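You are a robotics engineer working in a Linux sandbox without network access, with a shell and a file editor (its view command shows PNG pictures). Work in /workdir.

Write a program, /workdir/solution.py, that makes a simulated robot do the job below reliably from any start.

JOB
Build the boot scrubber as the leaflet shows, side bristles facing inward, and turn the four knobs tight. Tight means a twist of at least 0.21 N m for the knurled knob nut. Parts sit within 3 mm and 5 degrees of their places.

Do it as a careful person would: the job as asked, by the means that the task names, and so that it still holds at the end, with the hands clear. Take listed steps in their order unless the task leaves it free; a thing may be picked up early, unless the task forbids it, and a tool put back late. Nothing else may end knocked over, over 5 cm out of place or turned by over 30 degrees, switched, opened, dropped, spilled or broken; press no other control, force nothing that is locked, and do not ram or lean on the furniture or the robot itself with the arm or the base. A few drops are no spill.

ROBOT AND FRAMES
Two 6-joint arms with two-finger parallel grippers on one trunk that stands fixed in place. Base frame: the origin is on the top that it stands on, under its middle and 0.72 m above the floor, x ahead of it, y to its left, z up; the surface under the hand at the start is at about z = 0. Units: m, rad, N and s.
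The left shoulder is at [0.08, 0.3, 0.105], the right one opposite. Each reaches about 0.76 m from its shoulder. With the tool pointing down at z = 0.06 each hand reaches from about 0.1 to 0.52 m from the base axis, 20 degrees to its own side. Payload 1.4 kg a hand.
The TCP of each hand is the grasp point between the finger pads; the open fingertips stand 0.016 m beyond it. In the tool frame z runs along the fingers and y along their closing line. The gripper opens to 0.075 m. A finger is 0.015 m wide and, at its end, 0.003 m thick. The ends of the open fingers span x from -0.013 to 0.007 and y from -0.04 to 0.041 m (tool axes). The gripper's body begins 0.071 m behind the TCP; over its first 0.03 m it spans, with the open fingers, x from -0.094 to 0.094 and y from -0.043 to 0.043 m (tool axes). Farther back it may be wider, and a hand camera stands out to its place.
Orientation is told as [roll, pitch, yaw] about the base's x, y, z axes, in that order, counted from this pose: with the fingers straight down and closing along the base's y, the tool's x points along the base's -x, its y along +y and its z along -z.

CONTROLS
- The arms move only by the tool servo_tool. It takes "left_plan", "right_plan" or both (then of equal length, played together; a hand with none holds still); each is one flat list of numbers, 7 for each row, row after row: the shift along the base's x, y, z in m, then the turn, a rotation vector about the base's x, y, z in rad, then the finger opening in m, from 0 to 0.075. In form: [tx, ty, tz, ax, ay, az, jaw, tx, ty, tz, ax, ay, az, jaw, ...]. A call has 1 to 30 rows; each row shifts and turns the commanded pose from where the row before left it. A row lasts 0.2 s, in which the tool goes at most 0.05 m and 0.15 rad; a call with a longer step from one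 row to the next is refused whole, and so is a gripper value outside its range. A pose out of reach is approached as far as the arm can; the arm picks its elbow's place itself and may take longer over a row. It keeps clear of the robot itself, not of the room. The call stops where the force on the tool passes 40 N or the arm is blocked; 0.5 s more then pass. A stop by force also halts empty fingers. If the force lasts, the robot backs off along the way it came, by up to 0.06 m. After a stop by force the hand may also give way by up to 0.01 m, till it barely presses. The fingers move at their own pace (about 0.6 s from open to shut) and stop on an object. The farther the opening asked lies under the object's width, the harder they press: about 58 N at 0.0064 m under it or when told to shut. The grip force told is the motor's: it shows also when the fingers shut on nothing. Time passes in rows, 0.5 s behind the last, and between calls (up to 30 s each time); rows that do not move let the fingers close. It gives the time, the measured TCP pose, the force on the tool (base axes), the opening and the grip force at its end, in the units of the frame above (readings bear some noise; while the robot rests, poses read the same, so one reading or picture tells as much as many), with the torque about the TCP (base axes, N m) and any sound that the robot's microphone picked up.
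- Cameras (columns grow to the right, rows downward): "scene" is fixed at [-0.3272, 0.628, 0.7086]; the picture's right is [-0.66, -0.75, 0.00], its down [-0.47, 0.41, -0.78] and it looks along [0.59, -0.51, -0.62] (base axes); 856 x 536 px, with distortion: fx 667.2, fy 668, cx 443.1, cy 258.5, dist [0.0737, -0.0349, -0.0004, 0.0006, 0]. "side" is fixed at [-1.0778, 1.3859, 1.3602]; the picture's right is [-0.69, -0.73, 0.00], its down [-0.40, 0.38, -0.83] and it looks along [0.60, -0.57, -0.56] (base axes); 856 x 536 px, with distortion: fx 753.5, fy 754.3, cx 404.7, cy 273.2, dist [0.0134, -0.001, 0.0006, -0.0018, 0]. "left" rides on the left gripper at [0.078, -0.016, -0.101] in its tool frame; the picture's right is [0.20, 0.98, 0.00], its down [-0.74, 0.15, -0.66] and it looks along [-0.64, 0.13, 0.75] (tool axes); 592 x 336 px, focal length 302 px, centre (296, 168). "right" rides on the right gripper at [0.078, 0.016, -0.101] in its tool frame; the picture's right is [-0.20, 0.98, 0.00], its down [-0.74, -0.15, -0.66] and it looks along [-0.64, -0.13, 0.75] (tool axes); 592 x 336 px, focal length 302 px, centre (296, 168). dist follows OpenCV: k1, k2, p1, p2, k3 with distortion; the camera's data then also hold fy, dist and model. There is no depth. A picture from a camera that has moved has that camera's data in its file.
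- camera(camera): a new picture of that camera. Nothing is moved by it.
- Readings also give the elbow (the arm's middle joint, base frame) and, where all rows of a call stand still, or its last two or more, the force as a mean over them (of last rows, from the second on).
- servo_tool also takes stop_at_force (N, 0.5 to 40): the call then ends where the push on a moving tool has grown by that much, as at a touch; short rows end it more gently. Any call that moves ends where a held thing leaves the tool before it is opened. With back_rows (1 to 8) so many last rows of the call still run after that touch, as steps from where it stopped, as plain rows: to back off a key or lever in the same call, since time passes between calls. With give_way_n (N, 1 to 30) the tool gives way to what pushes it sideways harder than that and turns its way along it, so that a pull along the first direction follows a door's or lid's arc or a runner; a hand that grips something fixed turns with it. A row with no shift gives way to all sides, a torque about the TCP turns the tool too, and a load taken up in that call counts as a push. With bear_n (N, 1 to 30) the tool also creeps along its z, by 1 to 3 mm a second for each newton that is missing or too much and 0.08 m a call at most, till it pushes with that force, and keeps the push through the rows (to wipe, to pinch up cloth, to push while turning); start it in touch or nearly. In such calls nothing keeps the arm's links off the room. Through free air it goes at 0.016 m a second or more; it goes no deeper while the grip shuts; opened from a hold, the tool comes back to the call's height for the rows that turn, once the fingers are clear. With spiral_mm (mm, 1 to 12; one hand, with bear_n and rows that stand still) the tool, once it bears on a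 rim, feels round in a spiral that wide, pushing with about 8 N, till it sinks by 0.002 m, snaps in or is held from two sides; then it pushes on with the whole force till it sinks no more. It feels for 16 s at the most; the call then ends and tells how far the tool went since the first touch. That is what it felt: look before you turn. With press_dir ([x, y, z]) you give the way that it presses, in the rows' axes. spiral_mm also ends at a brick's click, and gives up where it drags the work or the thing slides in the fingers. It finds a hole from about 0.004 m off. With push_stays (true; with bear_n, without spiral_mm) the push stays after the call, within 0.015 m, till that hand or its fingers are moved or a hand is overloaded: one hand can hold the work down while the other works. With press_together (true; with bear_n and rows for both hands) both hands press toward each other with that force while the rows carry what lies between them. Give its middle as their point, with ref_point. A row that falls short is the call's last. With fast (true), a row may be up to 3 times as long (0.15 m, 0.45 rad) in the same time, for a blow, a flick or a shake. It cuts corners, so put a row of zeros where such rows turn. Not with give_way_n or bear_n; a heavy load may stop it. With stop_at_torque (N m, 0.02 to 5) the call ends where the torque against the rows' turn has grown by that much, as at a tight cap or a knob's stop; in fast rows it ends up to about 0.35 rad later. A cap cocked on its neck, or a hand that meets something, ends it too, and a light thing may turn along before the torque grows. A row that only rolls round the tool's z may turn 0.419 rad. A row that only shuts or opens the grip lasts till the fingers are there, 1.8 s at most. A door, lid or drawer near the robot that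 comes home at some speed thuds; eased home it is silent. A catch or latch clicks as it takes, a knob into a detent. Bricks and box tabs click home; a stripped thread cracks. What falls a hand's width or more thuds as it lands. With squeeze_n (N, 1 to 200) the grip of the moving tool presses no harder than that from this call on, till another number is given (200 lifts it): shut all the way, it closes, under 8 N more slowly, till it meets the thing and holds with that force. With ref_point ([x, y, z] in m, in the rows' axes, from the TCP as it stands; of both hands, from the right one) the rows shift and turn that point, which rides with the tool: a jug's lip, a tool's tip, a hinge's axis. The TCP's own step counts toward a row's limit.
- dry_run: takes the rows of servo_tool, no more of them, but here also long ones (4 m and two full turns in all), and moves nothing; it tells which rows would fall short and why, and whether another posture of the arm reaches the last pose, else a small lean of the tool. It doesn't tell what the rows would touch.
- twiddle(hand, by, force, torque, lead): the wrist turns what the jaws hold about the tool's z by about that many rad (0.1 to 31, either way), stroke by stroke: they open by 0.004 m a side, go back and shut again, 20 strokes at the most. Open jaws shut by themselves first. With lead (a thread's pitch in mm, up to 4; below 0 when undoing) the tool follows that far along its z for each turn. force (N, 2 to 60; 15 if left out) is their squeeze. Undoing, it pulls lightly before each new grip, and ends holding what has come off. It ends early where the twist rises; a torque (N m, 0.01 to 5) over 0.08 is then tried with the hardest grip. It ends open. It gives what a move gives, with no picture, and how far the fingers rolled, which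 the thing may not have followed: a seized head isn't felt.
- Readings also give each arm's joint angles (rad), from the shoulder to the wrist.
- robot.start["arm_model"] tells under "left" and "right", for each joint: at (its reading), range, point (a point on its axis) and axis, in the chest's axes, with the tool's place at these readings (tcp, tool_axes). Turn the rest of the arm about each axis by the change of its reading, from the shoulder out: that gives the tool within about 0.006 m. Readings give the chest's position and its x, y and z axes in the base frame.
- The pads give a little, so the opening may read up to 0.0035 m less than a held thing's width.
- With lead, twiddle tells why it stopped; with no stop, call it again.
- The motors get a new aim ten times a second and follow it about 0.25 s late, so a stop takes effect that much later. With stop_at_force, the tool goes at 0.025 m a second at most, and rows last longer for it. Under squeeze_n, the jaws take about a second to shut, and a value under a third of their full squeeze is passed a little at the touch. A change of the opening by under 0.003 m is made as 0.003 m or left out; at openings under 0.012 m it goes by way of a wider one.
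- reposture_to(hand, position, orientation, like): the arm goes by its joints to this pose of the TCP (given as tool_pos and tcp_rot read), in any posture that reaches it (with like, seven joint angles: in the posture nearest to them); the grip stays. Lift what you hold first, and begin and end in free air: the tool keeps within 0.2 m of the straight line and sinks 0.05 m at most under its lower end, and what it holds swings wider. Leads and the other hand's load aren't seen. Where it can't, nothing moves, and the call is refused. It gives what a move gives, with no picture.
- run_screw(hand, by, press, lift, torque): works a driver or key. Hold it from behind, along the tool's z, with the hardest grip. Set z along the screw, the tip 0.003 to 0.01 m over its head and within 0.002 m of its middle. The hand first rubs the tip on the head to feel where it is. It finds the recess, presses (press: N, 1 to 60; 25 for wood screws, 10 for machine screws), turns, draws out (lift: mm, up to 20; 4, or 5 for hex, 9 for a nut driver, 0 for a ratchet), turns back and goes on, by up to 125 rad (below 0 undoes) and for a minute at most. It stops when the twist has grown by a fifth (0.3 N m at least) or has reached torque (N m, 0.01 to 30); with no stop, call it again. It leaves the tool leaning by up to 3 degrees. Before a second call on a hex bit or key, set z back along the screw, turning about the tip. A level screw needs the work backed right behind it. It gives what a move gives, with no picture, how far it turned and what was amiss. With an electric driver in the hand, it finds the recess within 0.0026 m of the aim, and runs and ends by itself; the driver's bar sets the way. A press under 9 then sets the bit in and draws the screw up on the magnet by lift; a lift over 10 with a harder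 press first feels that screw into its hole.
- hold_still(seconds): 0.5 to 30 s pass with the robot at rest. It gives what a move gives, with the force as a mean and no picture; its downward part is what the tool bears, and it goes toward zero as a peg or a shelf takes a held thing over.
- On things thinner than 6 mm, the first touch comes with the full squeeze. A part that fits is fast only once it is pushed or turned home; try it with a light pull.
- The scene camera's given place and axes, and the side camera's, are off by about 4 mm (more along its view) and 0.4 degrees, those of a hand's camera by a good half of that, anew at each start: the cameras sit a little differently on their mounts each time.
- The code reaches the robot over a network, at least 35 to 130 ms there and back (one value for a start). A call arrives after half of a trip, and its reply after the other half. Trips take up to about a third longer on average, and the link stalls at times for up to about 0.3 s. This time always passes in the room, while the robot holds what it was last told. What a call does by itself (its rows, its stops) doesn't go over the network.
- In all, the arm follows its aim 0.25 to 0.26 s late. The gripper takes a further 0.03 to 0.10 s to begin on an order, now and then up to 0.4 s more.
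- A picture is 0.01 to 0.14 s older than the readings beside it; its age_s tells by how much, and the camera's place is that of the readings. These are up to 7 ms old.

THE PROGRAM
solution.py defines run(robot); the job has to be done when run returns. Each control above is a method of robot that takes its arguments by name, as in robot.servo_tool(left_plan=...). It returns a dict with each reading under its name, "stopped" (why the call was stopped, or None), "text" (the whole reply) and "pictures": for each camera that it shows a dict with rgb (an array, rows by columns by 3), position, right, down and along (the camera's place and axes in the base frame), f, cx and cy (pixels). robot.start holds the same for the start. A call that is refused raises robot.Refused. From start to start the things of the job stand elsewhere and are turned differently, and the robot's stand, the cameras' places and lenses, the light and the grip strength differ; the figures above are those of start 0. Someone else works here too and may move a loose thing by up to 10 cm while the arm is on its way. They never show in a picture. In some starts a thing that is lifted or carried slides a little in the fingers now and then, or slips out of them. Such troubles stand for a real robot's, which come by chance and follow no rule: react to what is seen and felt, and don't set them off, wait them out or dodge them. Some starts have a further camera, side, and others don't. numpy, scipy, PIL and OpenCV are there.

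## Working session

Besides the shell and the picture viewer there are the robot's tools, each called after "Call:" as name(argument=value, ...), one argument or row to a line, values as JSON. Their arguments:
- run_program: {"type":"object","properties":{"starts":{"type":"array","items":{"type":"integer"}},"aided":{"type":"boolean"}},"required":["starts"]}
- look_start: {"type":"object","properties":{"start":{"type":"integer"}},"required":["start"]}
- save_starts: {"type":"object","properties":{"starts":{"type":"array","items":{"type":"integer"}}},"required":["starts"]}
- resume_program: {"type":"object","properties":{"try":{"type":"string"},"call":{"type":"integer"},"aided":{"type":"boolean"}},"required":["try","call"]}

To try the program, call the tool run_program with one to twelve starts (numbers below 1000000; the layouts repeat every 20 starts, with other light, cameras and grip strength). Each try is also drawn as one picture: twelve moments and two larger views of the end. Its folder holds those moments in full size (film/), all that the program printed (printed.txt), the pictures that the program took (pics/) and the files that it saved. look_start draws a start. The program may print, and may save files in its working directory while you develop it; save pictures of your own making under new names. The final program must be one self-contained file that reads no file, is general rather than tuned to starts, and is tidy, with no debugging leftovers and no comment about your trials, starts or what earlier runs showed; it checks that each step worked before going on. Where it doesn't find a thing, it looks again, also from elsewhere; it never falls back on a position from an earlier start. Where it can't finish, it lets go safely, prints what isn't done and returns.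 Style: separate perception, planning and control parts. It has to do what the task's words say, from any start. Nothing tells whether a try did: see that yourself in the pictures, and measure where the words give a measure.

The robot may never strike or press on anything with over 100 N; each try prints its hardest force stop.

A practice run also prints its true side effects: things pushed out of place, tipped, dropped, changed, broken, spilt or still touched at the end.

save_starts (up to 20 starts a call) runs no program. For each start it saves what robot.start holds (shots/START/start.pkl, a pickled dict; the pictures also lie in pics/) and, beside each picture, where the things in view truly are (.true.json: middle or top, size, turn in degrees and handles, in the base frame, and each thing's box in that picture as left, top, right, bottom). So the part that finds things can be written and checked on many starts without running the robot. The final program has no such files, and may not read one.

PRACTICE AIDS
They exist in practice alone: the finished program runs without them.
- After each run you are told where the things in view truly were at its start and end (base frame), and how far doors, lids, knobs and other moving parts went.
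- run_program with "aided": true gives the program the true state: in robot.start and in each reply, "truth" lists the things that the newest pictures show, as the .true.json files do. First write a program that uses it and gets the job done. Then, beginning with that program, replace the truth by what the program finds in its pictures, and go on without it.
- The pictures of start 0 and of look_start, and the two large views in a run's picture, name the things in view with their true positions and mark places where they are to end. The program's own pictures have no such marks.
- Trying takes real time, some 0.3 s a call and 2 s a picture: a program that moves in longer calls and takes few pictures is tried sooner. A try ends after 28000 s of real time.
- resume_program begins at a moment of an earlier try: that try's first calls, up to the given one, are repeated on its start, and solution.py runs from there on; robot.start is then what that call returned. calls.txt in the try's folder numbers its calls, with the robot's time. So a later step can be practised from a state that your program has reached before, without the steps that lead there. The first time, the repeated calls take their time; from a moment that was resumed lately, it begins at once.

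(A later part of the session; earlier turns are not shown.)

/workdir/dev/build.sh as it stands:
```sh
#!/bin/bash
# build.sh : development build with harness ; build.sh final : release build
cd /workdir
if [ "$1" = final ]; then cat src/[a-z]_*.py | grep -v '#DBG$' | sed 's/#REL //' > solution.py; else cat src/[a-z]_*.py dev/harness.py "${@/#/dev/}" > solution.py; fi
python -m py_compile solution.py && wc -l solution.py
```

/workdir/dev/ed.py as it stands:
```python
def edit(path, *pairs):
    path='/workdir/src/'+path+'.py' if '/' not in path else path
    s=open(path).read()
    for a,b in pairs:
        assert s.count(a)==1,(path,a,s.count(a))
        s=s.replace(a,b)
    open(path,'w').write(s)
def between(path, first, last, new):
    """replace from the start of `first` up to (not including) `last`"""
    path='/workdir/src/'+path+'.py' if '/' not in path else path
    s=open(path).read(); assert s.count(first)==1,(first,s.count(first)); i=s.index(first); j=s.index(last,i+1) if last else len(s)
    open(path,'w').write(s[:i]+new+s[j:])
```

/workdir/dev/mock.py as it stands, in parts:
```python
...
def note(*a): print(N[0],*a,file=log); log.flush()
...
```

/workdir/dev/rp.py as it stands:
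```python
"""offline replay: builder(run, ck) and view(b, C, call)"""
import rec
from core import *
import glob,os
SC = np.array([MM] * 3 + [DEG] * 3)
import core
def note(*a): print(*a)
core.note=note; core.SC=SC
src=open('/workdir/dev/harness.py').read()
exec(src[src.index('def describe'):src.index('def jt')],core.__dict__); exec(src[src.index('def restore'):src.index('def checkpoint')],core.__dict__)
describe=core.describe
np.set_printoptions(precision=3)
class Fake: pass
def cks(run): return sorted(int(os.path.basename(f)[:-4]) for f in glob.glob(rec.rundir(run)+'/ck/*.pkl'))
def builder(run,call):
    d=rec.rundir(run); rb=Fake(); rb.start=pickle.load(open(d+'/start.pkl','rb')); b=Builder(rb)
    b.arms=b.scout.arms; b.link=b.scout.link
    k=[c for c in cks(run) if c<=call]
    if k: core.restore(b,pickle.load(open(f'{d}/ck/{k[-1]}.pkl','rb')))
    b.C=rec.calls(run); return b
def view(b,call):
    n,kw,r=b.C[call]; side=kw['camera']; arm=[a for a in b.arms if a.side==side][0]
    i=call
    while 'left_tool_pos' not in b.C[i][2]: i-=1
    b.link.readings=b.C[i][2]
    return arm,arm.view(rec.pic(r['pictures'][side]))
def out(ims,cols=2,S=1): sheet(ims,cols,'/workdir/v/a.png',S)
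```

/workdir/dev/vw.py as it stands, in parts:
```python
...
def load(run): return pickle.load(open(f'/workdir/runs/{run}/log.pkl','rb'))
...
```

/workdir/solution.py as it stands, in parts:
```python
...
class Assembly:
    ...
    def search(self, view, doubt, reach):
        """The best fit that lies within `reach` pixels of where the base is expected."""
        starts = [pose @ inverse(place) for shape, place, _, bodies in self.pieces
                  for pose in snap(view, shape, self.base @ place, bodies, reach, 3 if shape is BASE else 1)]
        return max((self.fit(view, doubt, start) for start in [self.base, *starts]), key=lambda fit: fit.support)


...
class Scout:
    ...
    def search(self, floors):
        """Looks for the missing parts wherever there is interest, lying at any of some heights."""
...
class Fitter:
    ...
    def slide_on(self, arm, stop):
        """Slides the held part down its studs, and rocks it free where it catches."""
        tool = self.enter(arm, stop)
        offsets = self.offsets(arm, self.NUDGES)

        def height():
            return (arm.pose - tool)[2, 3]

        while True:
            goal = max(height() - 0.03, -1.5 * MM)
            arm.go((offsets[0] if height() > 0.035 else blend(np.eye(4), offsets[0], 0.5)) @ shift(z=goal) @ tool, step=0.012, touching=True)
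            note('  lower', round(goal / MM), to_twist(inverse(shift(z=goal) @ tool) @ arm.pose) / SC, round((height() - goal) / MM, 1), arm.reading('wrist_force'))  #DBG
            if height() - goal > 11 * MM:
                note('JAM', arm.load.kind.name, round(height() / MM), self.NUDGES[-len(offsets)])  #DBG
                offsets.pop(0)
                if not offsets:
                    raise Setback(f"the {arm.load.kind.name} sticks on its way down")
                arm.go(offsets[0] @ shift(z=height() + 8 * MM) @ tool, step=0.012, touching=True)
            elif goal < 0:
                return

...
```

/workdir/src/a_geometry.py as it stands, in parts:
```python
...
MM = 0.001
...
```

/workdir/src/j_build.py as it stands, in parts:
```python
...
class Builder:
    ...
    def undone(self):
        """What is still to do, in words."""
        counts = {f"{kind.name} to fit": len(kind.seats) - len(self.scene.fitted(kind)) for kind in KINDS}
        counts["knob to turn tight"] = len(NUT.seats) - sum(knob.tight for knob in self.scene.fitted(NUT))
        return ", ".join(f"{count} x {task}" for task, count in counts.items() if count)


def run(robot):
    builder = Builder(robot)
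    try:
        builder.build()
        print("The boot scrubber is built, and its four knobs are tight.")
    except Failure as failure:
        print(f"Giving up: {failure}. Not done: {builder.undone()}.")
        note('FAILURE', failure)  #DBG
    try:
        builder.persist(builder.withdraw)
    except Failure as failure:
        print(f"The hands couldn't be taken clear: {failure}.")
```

```bash
cd /workdir/dev; cat > e4.py <<'EOF'
from ed import *
edit('j_build',("""            if height() - goal > 11 * MM:
""","""            cocking = goal < 0 and len(arm.load.kind.holes) > 1 and len(offsets) > 4
            if height() - goal > (7 if cocking else 11) * MM:
"""))
EOF
python e4.py; cd ..; cp solution.py /tmp/sol_dev.py; bash dev/build.sh final; cp solution.py /tmp/final.py; bash dev/build.sh; python - <<'EOF'
import ast,re,collections
s=open('/tmp/final.py').read(); t=ast.parse(s)
names=collections.Counter(re.findall(r'[A-Za-z_]\w*',re.sub(r'""".*?"""|#.*','',s)))
print([n for n,c in names.items() if c==1 and re.search(r'(def|class) %s\b|\b%s\b(, \w+)* = |self\.%s = '%(n,n,n),s)])
print(max(len(l) for l in s.split('\n')), sum(len(l)>130 for l in s.split('\n')))
EOF
python -m pyflakes /tmp/final.py 2>&1 | head; cat src/a_geometry.py | sed -n 18,219p
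```

```text
2341 solution.py
2447 solution.py
['run']
141 9
python3.13: No module named pyflakes
# =============================================================================
# Geometry
# =============================================================================

MM = 0.001
DEG = np.pi / 180
TURN = 2 * np.pi
X_AXIS, Y_AXIS, UP = np.eye(3)


def unit(v):
    return v / np.maximum(np.linalg.norm(v, axis=-1, keepdims=True), 1e-12)


def rotation(vector):
    return cv2.Rodrigues(np.asarray(vector, float))[0]


def rotation_vector(matrix):
    return Rotation.from_matrix(matrix).as_rotvec()


def frame(position=(0, 0, 0), axes=np.eye(3)):
    pose = np.eye(4)
    pose[:3, :3], pose[:3, 3] = axes, position
    return pose


def shift(x=0.0, y=0.0, z=0.0):
    return frame((x, y, z))


def turn(axis, angle):
    return frame(axes=rotation(axis * angle))


def turn_about(point, vector):
    axes = rotation(vector)
    return frame(point - axes @ point, axes)


def level(x, y, z, yaw=0.0):
    return frame((x, y, z), rotation(UP * yaw))


def inverse(pose):
    return frame(-pose[:3, :3].T @ pose[:3, 3], pose[:3, :3].T)


def carry(pose, points):
    return points @ pose[:3, :3].T + pose[:3, 3]


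def carry_all(poses, points):
    """The points as each of many poses carries them, in an array (poses, 3, points)."""
    rows = poses[:, :3].reshape(-1, 4).astype(np.float32)
    return (rows @ np.c_[points, np.ones(len(points))].T.astype(np.float32)).reshape(len(poses), 3, -1)


def from_twist(twist):
    return frame(twist[:3], rotation(twist[3:]))


def to_twist(pose):
    return np.r_[pose[:3, 3], rotation_vector(pose[:3, :3])]


def adjoint(pose):
    """Takes twists from the frame of `pose` into the frame that it is given in."""
    axes = pose[:3, :3]
    return np.block([[axes, np.cross(pose[:3, 3], axes.T).T], [np.zeros((3, 3)), axes]])


def blend(start, end, share):
    step = rotation(share * rotation_vector(end[:3, :3] @ start[:3, :3].T))
    return frame(start[:3, 3] + share * (end[:3, 3] - start[:3, 3]), step @ start[:3, :3])


def gap(a, b):
    """Distance and angle between two poses."""
    twist = to_twist(inverse(a) @ b)
    return np.linalg.norm(twist[:3]), np.linalg.norm(twist[3:])


def heading(pose):
    return np.arctan2(pose[1, 0], pose[0, 0])


def spread(shifts, turns):
    """Covariance of a twist from its standard deviations in mm and degrees."""
    return np.diag(np.r_[np.broadcast_to(shifts, 3) * MM, np.broadcast_to(turns, 3) * DEG] ** 2)


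def spread_about(centre, pose, shifts, turns):
    """The same for a thing at `pose`, with the deviations given about and along the frame `centre`."""
    change = adjoint(inverse(pose) @ centre)
    return change @ spread(shifts, turns) @ change.T


def rectangle(x0, x1, y0, y1, z):
    return np.array([[x0, y0, z], [x1, y0, z], [x1, y1, z], [x0, y1, z]], float)


def circle(radius, z, x=0.0, y=0.0, corners=20, lobes=0, wave=0.0):
    angle = np.arange(corners) * 2 * np.pi / corners
    radius = radius + wave * np.cos(lobes * angle)
    return np.c_[x + radius * np.cos(angle), y + radius * np.sin(angle), np.full(corners, z)]


class Solid:
    """The body between two level outlines (mm, anticlockwise), with points along its edges.

    `look` tells how the edges show in pictures: "plain" ones in any way, those of a
    "dark" solid or a "bore" darker inside, those of a "relief" only as shaded flanks,
    and "blurred" ones not at all. A "bore" or an "opening" is a hole. Holes, and solids
    that aren't convex, are not `filled`: they have edges but no body.
    """

    def __init__(self, bottom, top, look="plain", spacing=3.0, filled=True):
        bottom, top = bottom * MM, top * MM
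        hollow = look in ("bore", "opening")
        self.look, self.filled = look, filled and not hollow
        next_bottom, next_top = np.roll(bottom, -1, 0), np.roll(top, -1, 0)
        flanks = unit(np.cross(next_bottom - top, next_top - bottom))
        normals = np.vstack([flanks, -UP, UP])
        anchors = np.vstack([(bottom + next_top) / 2, bottom[0], top[0]])
        self.planes = np.c_[normals, -(normals * anchors).sum(1)]
        self.corners = np.vstack([bottom, top])
        edges = []
        for i, flank in enumerate(flanks):
            edges += [(bottom[i], next_bottom[i], -UP, flank), (top[i], next_top[i], UP, flank)]
            if not hollow:
                edges.append((bottom[i], top[i], flanks[i - 1], flank))
        rows = []
        for start, end, face, flank in edges:
            length = np.linalg.norm(end - start)
            count = int(np.ceil(length / (spacing * MM)))
            for share in (np.arange(count) + 0.5) / count:
                point = start + share * (end - start)
                along = (end - start) / count
                inward = unit(np.cross(flank, along))
                inward *= np.sign(inward @ (self.corners.mean(0) - point))
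                rows.append((point, along, face, flank, -flank if hollow else inward))
        self.points, self.steps, self.faces, self.flanks, self.inward = np.array(rows).transpose(1, 0, 2)

    def skin(self, spacing):
        """Points all over the surface."""
        def between(a, b):
            return np.linspace(a, b, int(np.linalg.norm(b - a, axis=-1).max() / spacing) + 2)

        rims = np.stack(np.split(self.corners, 2), 1)
        bottom, top = np.concatenate([between(a, b) for a, b in zip(rims, np.roll(rims, -1, 0))]).transpose(1, 0, 2)
        sheets = between(bottom, top), between(bottom, bottom.mean(0)), between(top, top.mean(0))
        points = np.vstack([self.corners, *np.concatenate(sheets)])
        return points[np.unique(np.round(points / spacing), axis=0, return_index=True)[1]]


def block(x0, x1, y0, y1, z0, z1, **options):
    return Solid(rectangle(x0, x1, y0, y1, z0), rectangle(x0, x1, y0, y1, z1), **options)


def drum(radius, z0, z1, x=0.0, y=0.0, corners=20, **options):
    return Solid(circle(radius, z0, x, y, corners), circle(radius, z1, x, y, corners), **options)


class Shape:
    """A rigid thing made of solids. The colour of a `vivid` one shows right up to its edges."""

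    def __init__(self, *solids, colour=None, vivid=False):
        self.solids, self.colour, self.vivid = solids, colour, vivid
        self.bodies = [solid for solid in solids if solid.filled]
        self.planes = np.vstack([solid.planes for solid in self.bodies])
        self.firsts = np.cumsum([0] + [len(solid.planes) for solid in self.bodies[:-1]])
        self.corners = np.vstack([solid.corners for solid in self.bodies])
        self.box = np.array(list(itertools.product(*zip(self.corners.min(0), self.corners.max(0)))))
        self.middle = self.box.mean(0)
        shown = [solid for solid in solids if solid.look != "blurred"]
        for name in ("points", "steps", "faces", "flanks", "inward"):
            setattr(self, name, np.vstack([getattr(solid, name) for solid in shown]))
        self.looks = np.concatenate([[solid.look] * len(solid.points) for solid in shown])

    @cached_property
    def skin(self):
        return np.vstack([self.corners, *[solid.skin(7 * MM) for solid in self.bodies]])

    def distance(self, points):
        """How far points in the shape's frame are outside it (never overrated)."""
        heights = points @ self.planes[:, :3].T + self.planes[:, 3]
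        return np.maximum.reduceat(heights, self.firsts, axis=1).min(1)

    def hides(self, eye, points):
        """Which points the shape hides from the eye; both are in the shape's frame."""
        rays = points - eye
        lengths = np.linalg.norm(rays, axis=1, keepdims=True)
        slopes = (rays / lengths) @ self.planes[:, :3].T
        slopes[np.abs(slopes) < 1e-9] = 1e-9
        hits = -(self.planes[:, :3] @ eye + self.planes[:, 3]) / slopes
        enter = np.maximum.reduceat(np.where(slopes < 0, hits, -1e9), self.firsts, axis=1)
        leave = np.minimum.reduceat(np.where(slopes > 0, hits, 1e9), self.firsts, axis=1)
        return ((leave - enter > 0.3 * MM) & (enter < lengths - 1.5 * MM) & (leave > 0)).any(1)
```

```bash
cd /workdir; cat src/e_kin.py; cat dev/harness.py
```

```text
# =============================================================================
# Kinematics, and their calibration against the scrubber's base
# =============================================================================

JOINTS = [0, 1, 3, 4, 5, 6]


class Chain:
    """An arm as its readings tell it: a turntable, three pitch joints, a side swing and a roll."""

    def __init__(self, model, chest):
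        self.rest = np.array(model["at"])[JOINTS]
        self.limits = np.array(model["range"])[JOINTS]
        self.points = np.array(model["point"])[JOINTS] + chest
        self.axes = unit(np.array(model["axis"])[JOINTS])
        self.tool = frame(model["tcp"] + chest, Rotation.from_matrix(np.transpose(model["tool_axes"])).as_matrix())
        self.foot = self.points[0]
        self.flat = np.r_[0, self.rest[1:4], np.pi / 2, 0]
        self.flat_tool, points, self.flat_axes = self.forward(self.flat)
        wrist = points[5] + self.flat_axes[5] * ((points[4] - points[5]) @ self.flat_axes[5])
        self.wrist = carry(inverse(self.flat_tool), wrist)
        self.links = np.diff([p[0] + 1j * p[2] for p in (self.foot, *points[1:4], wrist)])

    def forward(self, joints):
        """The tool's pose, and a point on each joint's axis with that axis."""
        motion, points, axes = np.eye(4), [], []
        for point, axis, angle in zip(self.points, self.axes, joints - self.rest):
            points.append(carry(motion, point))
            axes.append(motion[:3, :3] @ axis)
            motion = motion @ turn_about(point, axis * angle)
        return motion @ self.tool, np.array(points), np.array(axes)

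    def solve(self, poses):
        """Joint angles for tool poses (..., 4, 4), and how far the elbow is from being stretched."""
        side, along = poses[..., :3, 1], poses[..., :3, 2]
        wrist = poses[..., :3, 3] + poses[..., :3, :3] @ self.wrist - self.foot
        bearing = np.arctan2(wrist[..., 1], wrist[..., 0])
        outward = np.stack([np.cos(bearing), np.sin(bearing), 0 * bearing], -1)
        across = np.cross(UP, outward)
        pointing = (along * outward).sum(-1) + 1j * along[..., 2]
        pitch = -np.angle(pointing / (self.flat_tool[0, 2] + 1j * self.flat_tool[2, 2]))
        base, upper, fore, last = self.links
        reach = np.hypot(wrist[..., 0], wrist[..., 1]) + 1j * wrist[..., 2] - base - last * np.exp(-1j * pitch)
        cosine = (abs(reach) ** 2 + abs(upper) ** 2 - abs(fore) ** 2) / (2 * abs(reach) * abs(upper))
        elbow = abs(upper) * np.exp(1j * (np.angle(reach) + np.arccos(np.clip(cosine, -1, 1))))
        first, second = -np.angle(elbow / upper), -np.angle((reach - elbow) / fore)
        swing = np.arcsin(np.clip((along * across).sum(-1), -1, 1))
        roll = np.arctan2((np.cross(across, side) * along).sum(-1), (across * side).sum(-1))
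        signs = np.sign([self.flat_axes[0, 2], 1, 1, 1, self.flat_axes[4, 0], -self.flat_axes[5, 2]])
        joints = self.flat + signs * np.stack([bearing, first, second - first, pitch - second, swing, roll], -1)
        return joints, (0.98 - np.abs(cosine)) * 5


class Calibration:
    """Tells true poses from read ones, and learns to from views of the scrubber's base.

    The unknowns are the joints' zero errors (6), the sag of the pitch joints (3),
    the seat of the arm's foot (6) and the seat of the camera (6).
    """

    MEAN = np.r_[np.zeros(6), np.array([0.06, 0.11, 0.1]) * DEG, np.zeros(12)]
    DEVIATION = np.sqrt(np.r_[np.square(np.array([1.5, 0.8, 1, 2.5, 2.5, 2.5, 0.04, 0.06, 0.15]) * DEG),
                              np.diag(spread((20, 20, 6), (0.5, 0.9, 0.1))), np.diag(spread((1.5, 1.5, 2.5), 0.25))])
    WEIGHTS = ((2, 10.0), (3, 8.0), (4, 5.0))      # N, at these joints
    HAND_WEIGHT = 9.0
    USUAL_TORQUES = np.array([6, 5, 0.5])
    PLAY = np.array([0.11, 0.04, 0.04, 0.05, 0.07, 0.08]) * DEG     # of the joints
    JITTER = spread(0.15, 0.03)                                     # of the camera's readings

    def __init__(self, chain):
        self.chain = chain
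        self.forget()

    def forget(self):
        self.values, self.covariance = self.MEAN.copy(), np.diag(self.DEVIATION ** 2)
        self.sightings = []     # (joints, camera as read, base in the camera's frame, its covariance)

    @property
    def seat(self):
        return frame(self.chain.foot) @ from_twist(self.values[9:15]) @ frame(-self.chain.foot)

    @property
    def yaw(self):
        """By how much the whole arm is turned against its readings."""
        return self.values[14] + self.values[0] * self.chain.axes[0, 2]

    def torques(self, joints):
        """The torques of gravity on the pitch joints."""
        tool, points, axes = self.chain.forward(joints)
        weights = [(points[j], j, weight) for j, weight in self.WEIGHTS]
        weights.append((tool[:3, 3] - 0.11 * tool[:3, 2], 5, self.HAND_WEIGHT))
        moments = [sum(weight * (place - points[j]) for place, at, weight in weights if at > j) for j in (1, 2, 3)]
        return (np.cross(moments, -UP) * axes[1:4]).sum(1)

    def errors(self, torques):
        return self.values[:6] + np.r_[0, self.values[6:9] * torques, 0, 0]

    def correction(self, joints):
        """The motion that takes the read pose of anything on the hand to its true pose."""
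        true = self.chain.forward(joints + self.errors(self.torques(joints)))[0]
        return self.seat @ true @ inverse(self.chain.forward(joints)[0])

    def solve(self, poses):
        """Rough joint readings that put the tool at true poses, and their room to the limits."""
        joints, stretch = self.chain.solve(inverse(self.seat) @ poses)
        readings, (low, high) = joints - self.errors(self.USUAL_TORQUES), self.chain.limits.T
        room = np.minimum(np.minimum(joints, readings) - low, high - np.maximum(joints, readings))
        return readings, np.minimum(room.min(-1), stretch)

    def tool(self, joints):
        """The tool's rough true pose at these readings: the inverse of `solve`."""
        return self.seat @ self.chain.forward(joints + self.errors(self.USUAL_TORQUES))[0]

    def reading(self, pose):
        """What the tool's pose reads when it truly is at `pose`."""
        joints = self.chain.solve(inverse(self.seat) @ pose)[0]
        return self.chain.forward(joints - self.errors(self.torques(joints - self.values[:6])))[0]

    def camera(self, joints, read):
        return self.correction(joints) @ read @ from_twist(self.values[15:])

    def sensitivity(self, joints, camera, target):
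        """How a thing at `target` seems to move, in its own frame, with the unknowns and by chance."""
        torques = self.torques(joints)
        _, points, axes = self.chain.forward(joints + self.errors(torques))
        screws = adjoint(self.seat) @ np.c_[np.cross(points, axes), axes].T
        slopes = adjoint(inverse(target)) @ np.c_[screws, screws[:, 1:4] * torques,
                                                  adjoint(frame(self.chain.foot)), adjoint(camera)]
        play, lever = slopes[:, :6] * self.PLAY, slopes[:, 15:]
        return slopes, play @ play.T + lever @ self.JITTER @ lever.T

    def doubt(self, joints, camera, target):
        """Covariance of where a thing at `target` seems to be from this camera, in the thing's frame."""
        slopes, chance = self.sensitivity(joints, camera, target)
        return slopes @ self.covariance @ slopes.T + chance

    def record(self, joints, camera, fit):
        """Keeps a fit of the base to a view that was thought to be taken from `camera`."""
        read = inverse(self.correction(joints)) @ camera @ inverse(from_twist(self.values[15:]))
        self.sightings.append((joints, read, inverse(camera) @ fit.pose, np.linalg.inv(fit.information + np.eye(6))))

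    def lesson(self, joints, camera, base):
        """How much a view of the base from this camera would tell about the unknowns."""
        slopes, chance = self.sensitivity(joints, camera, base)
        noise = chance + spread(0.3, 0.08)
        return np.linalg.slogdet(slopes @ self.covariance @ slopes.T + noise)[1] - np.linalg.slogdet(noise)[1]

    def learn(self, base):
        """Fits the unknowns to the sightings of the base, which stands at `base`."""
        for _ in range(3):
            information = np.diag(self.DEVIATION ** -2.0)
            pull = information @ (self.MEAN - self.values)
            for joints, read, seen, covariance in self.sightings:
                camera = self.camera(joints, read)
                miss = to_twist(inverse(base) @ camera @ seen)
                slopes, chance = self.sensitivity(joints, camera, base)
                weight = np.linalg.inv(covariance + chance)
                if len(self.sightings) >= 6:
                    weight /= max(1.0, miss @ weight @ miss / 15)
                information += slopes.T @ weight @ slopes
                pull -= slopes.T @ weight @ miss
            self.covariance = np.linalg.inv(information)
            self.values = self.values + self.covariance @ pull



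# ---- development harness (not part of the final program) ----
import pickle, time, traceback, os, glob, json
np.set_printoptions(linewidth=200, suppress=True, precision=1)
SC = np.array([MM] * 3 + [DEG] * 3)
def note(*a):
    if str(a[0]).startswith('SETBACK'):
        REC.setbacks += 1
        if REC.setbacks > 16: note('WATCHDOG setbacks', *a); raise SystemExit
    with open('notes.txt', 'a') as f: print(f'[{REC.n:4d} {REC.clock:6.1f} {time.process_time():4.0f}]', *a, file=f)
def describe(p):
    return f"{p.kind.name} {p.middle / MM} yaw {heading(p.pose) / DEG:.0f} tilt {np.arccos(np.clip(p.pose[2, 2], -1, 1)) / DEG:.0f}"
def jt(a):
    tool, pts, axes = a.calibration.chain.forward(a.joints)
    F, M = a.reading('wrist_force'), a.reading('wrist_torque')
    return np.round(((M + np.cross(tool[:3, 3] - pts, F)) * axes).sum(1), 2).tolist()
def strip(r):
    r = dict(r)
    if 'pictures' in r: r['pictures'] = {c: {k: v for k, v in P.items() if k != 'rgb'} for c, P in r['pictures'].items()}
    return r
class Recorder:
    def __init__(s, robot, start=None, n=0):
        global REC
        REC = s; s.robot = robot; s.start = start or robot.start; s.Refused = robot.Refused; s.n = n; s.clock = 0; s.setbacks = 0
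        s.f = open('rec.pkl', 'wb'); pickle.dump(('start', {}, strip(s.start)), s.f)
        for i in range(n): pickle.dump(('skipped', {}, {}), s.f)
        s.f.flush()
    def __getattr__(s, name):
        def call(**kw):
            s.n += 1
            if s.n > 1650: note('WATCHDOG calls'); raise SystemExit
            try: r = getattr(s.robot, name)(**kw)
            except s.Refused as e:
                pickle.dump((name, kw, dict(refused=str(e))), s.f); s.f.flush(); note('REFUSED', e); raise
            s.clock = r.get('clock', s.clock)
            extra = [l for l in r['text'].split('\n') if l and not l.startswith(('left', 'right', 'clock', 'chest', 'head pan'))] if name != 'camera' else ''
            if extra: note('TEXT', extra)
            pickle.dump((name, kw, strip(r)), s.f); s.f.flush()
            return r
        return call
def state_of(b):
    sc = b.scene
    return dict(n=REC.n, readings=strip(b.scout.link.readings), base=sc.base, leaflet=sc.leaflet, vacant=sc.vacant, interest=b.scout.interest,
                parts=[(KINDS.index(p.kind), p.pose, p.fitted, 0, p.tight) for p in sc.parts],
                arms=[(a.calibration.values, a.calibration.covariance, a.calibration.sightings, a.aim, a.jaw, a in b.scout.parked) for a in b.scout.arms])
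def restore(b, S):
    sc = b.scene; sc.base, sc.leaflet, sc.vacant, b.scout.interest = S['base'], S['leaflet'], S['vacant'], S['interest']
    b.scout.link.readings = S['readings']
    for k, pose, fitted, staged, tight in S['parts']:
        sc.parts.append(Part(KINDS[k], pose, fitted, tight))
    for a, (v, c, s, aim, jaw, parked) in zip(b.scout.arms, S['arms']):
        a.calibration.values, a.calibration.covariance, a.calibration.sightings, a.aim, a.jaw = v, c, s, aim, jaw
        if parked: b.scout.parked.add(a)
def checkpoint(b):
    os.makedirs('ck', exist_ok=True); pickle.dump(state_of(b), open(f'ck/{REC.n}.pkl', 'wb')); note('checkpoint', REC.n)
    if os.path.exists('/workdir/dev/STOP'): raise SystemExit
_run, _Builder = run, Builder
def run(robot):
    global Builder
    try:
        if robot.start.get('clock', 0) > 0 or 'clock' not in robot.start:
            src, n = open('/workdir/dev/RESUME').read().split(); src = glob.glob(f'/workdir/runs/{src}*')[0]
            start = pickle.load(open(src + '/start.pkl', 'rb')); rec = Recorder(robot, start, int(n))
            b = _Builder(rec)
            restore(b, pickle.load(open(f'{src}/ck/{n}.pkl', 'rb'))); Builder = lambda robot: b
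        else:
            rec = Recorder(robot)
        pickle.dump(rec.start, open('start.pkl', 'wb'))
        _run(rec); note('END')
    except BaseException:
        note('CRASH', traceback.format_exc())
```

```bash
cd /workdir/dev; cat > e5.py <<'EOF'
from ed import *
edit('j_build',("""    except Failure as failure:
        print(f"Giving up: {failure}. Not done: {builder.undone()}.")
        note('FAILURE', failure)  #DBG
""","""    except Exception as trouble:        # whatever it is, the hands are to end empty and clear
        print(f"Giving up: {trouble}. Not done: {builder.undone()}.")
        note('FAILURE', trouble, '' if isinstance(trouble, Failure) else 'CRASH ' + traceback.format_exc())  #DBG
"""))
EOF
python e5.py; cd ..; bash dev/build.sh; cd dev; (timeout 560 python mock.py 017_start9 74 > /tmp/mock.out 2>&1; tail -5 /tmp/mock.out; grep -cE "VERIFY" /tmp/mock.log; grep -E "SETBACK|FAIL|CRASH|Traceback" /tmp/mock.log | head; tail -5 /tmp/mock.log | cut -c1-200)
```

```text
2447 solution.py
Giving up: trying again doesn't help. Not done: 3 x knob to turn tight.
calls 1153 time 52.40170907974243
13
1151 FAILURE trying again doesn't help 
1149 turn 0 torque 102 twist 0.2 off [ 0.057  0.102 -0.338] [-0.9 -1.2 -1.9] tight
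1151 TIGHTENED 102 True
1151 FAILURE trying again doesn't help 
1151 rise left 8.000000000000007
1152 travel left [289.202 410.086 269.916] 16
```

```bash
cd /workdir; rm -rf src_020; cp -r src src_020; rm -f dev/STOP; bash dev/build.sh
```

```text
2447 solution.py
```

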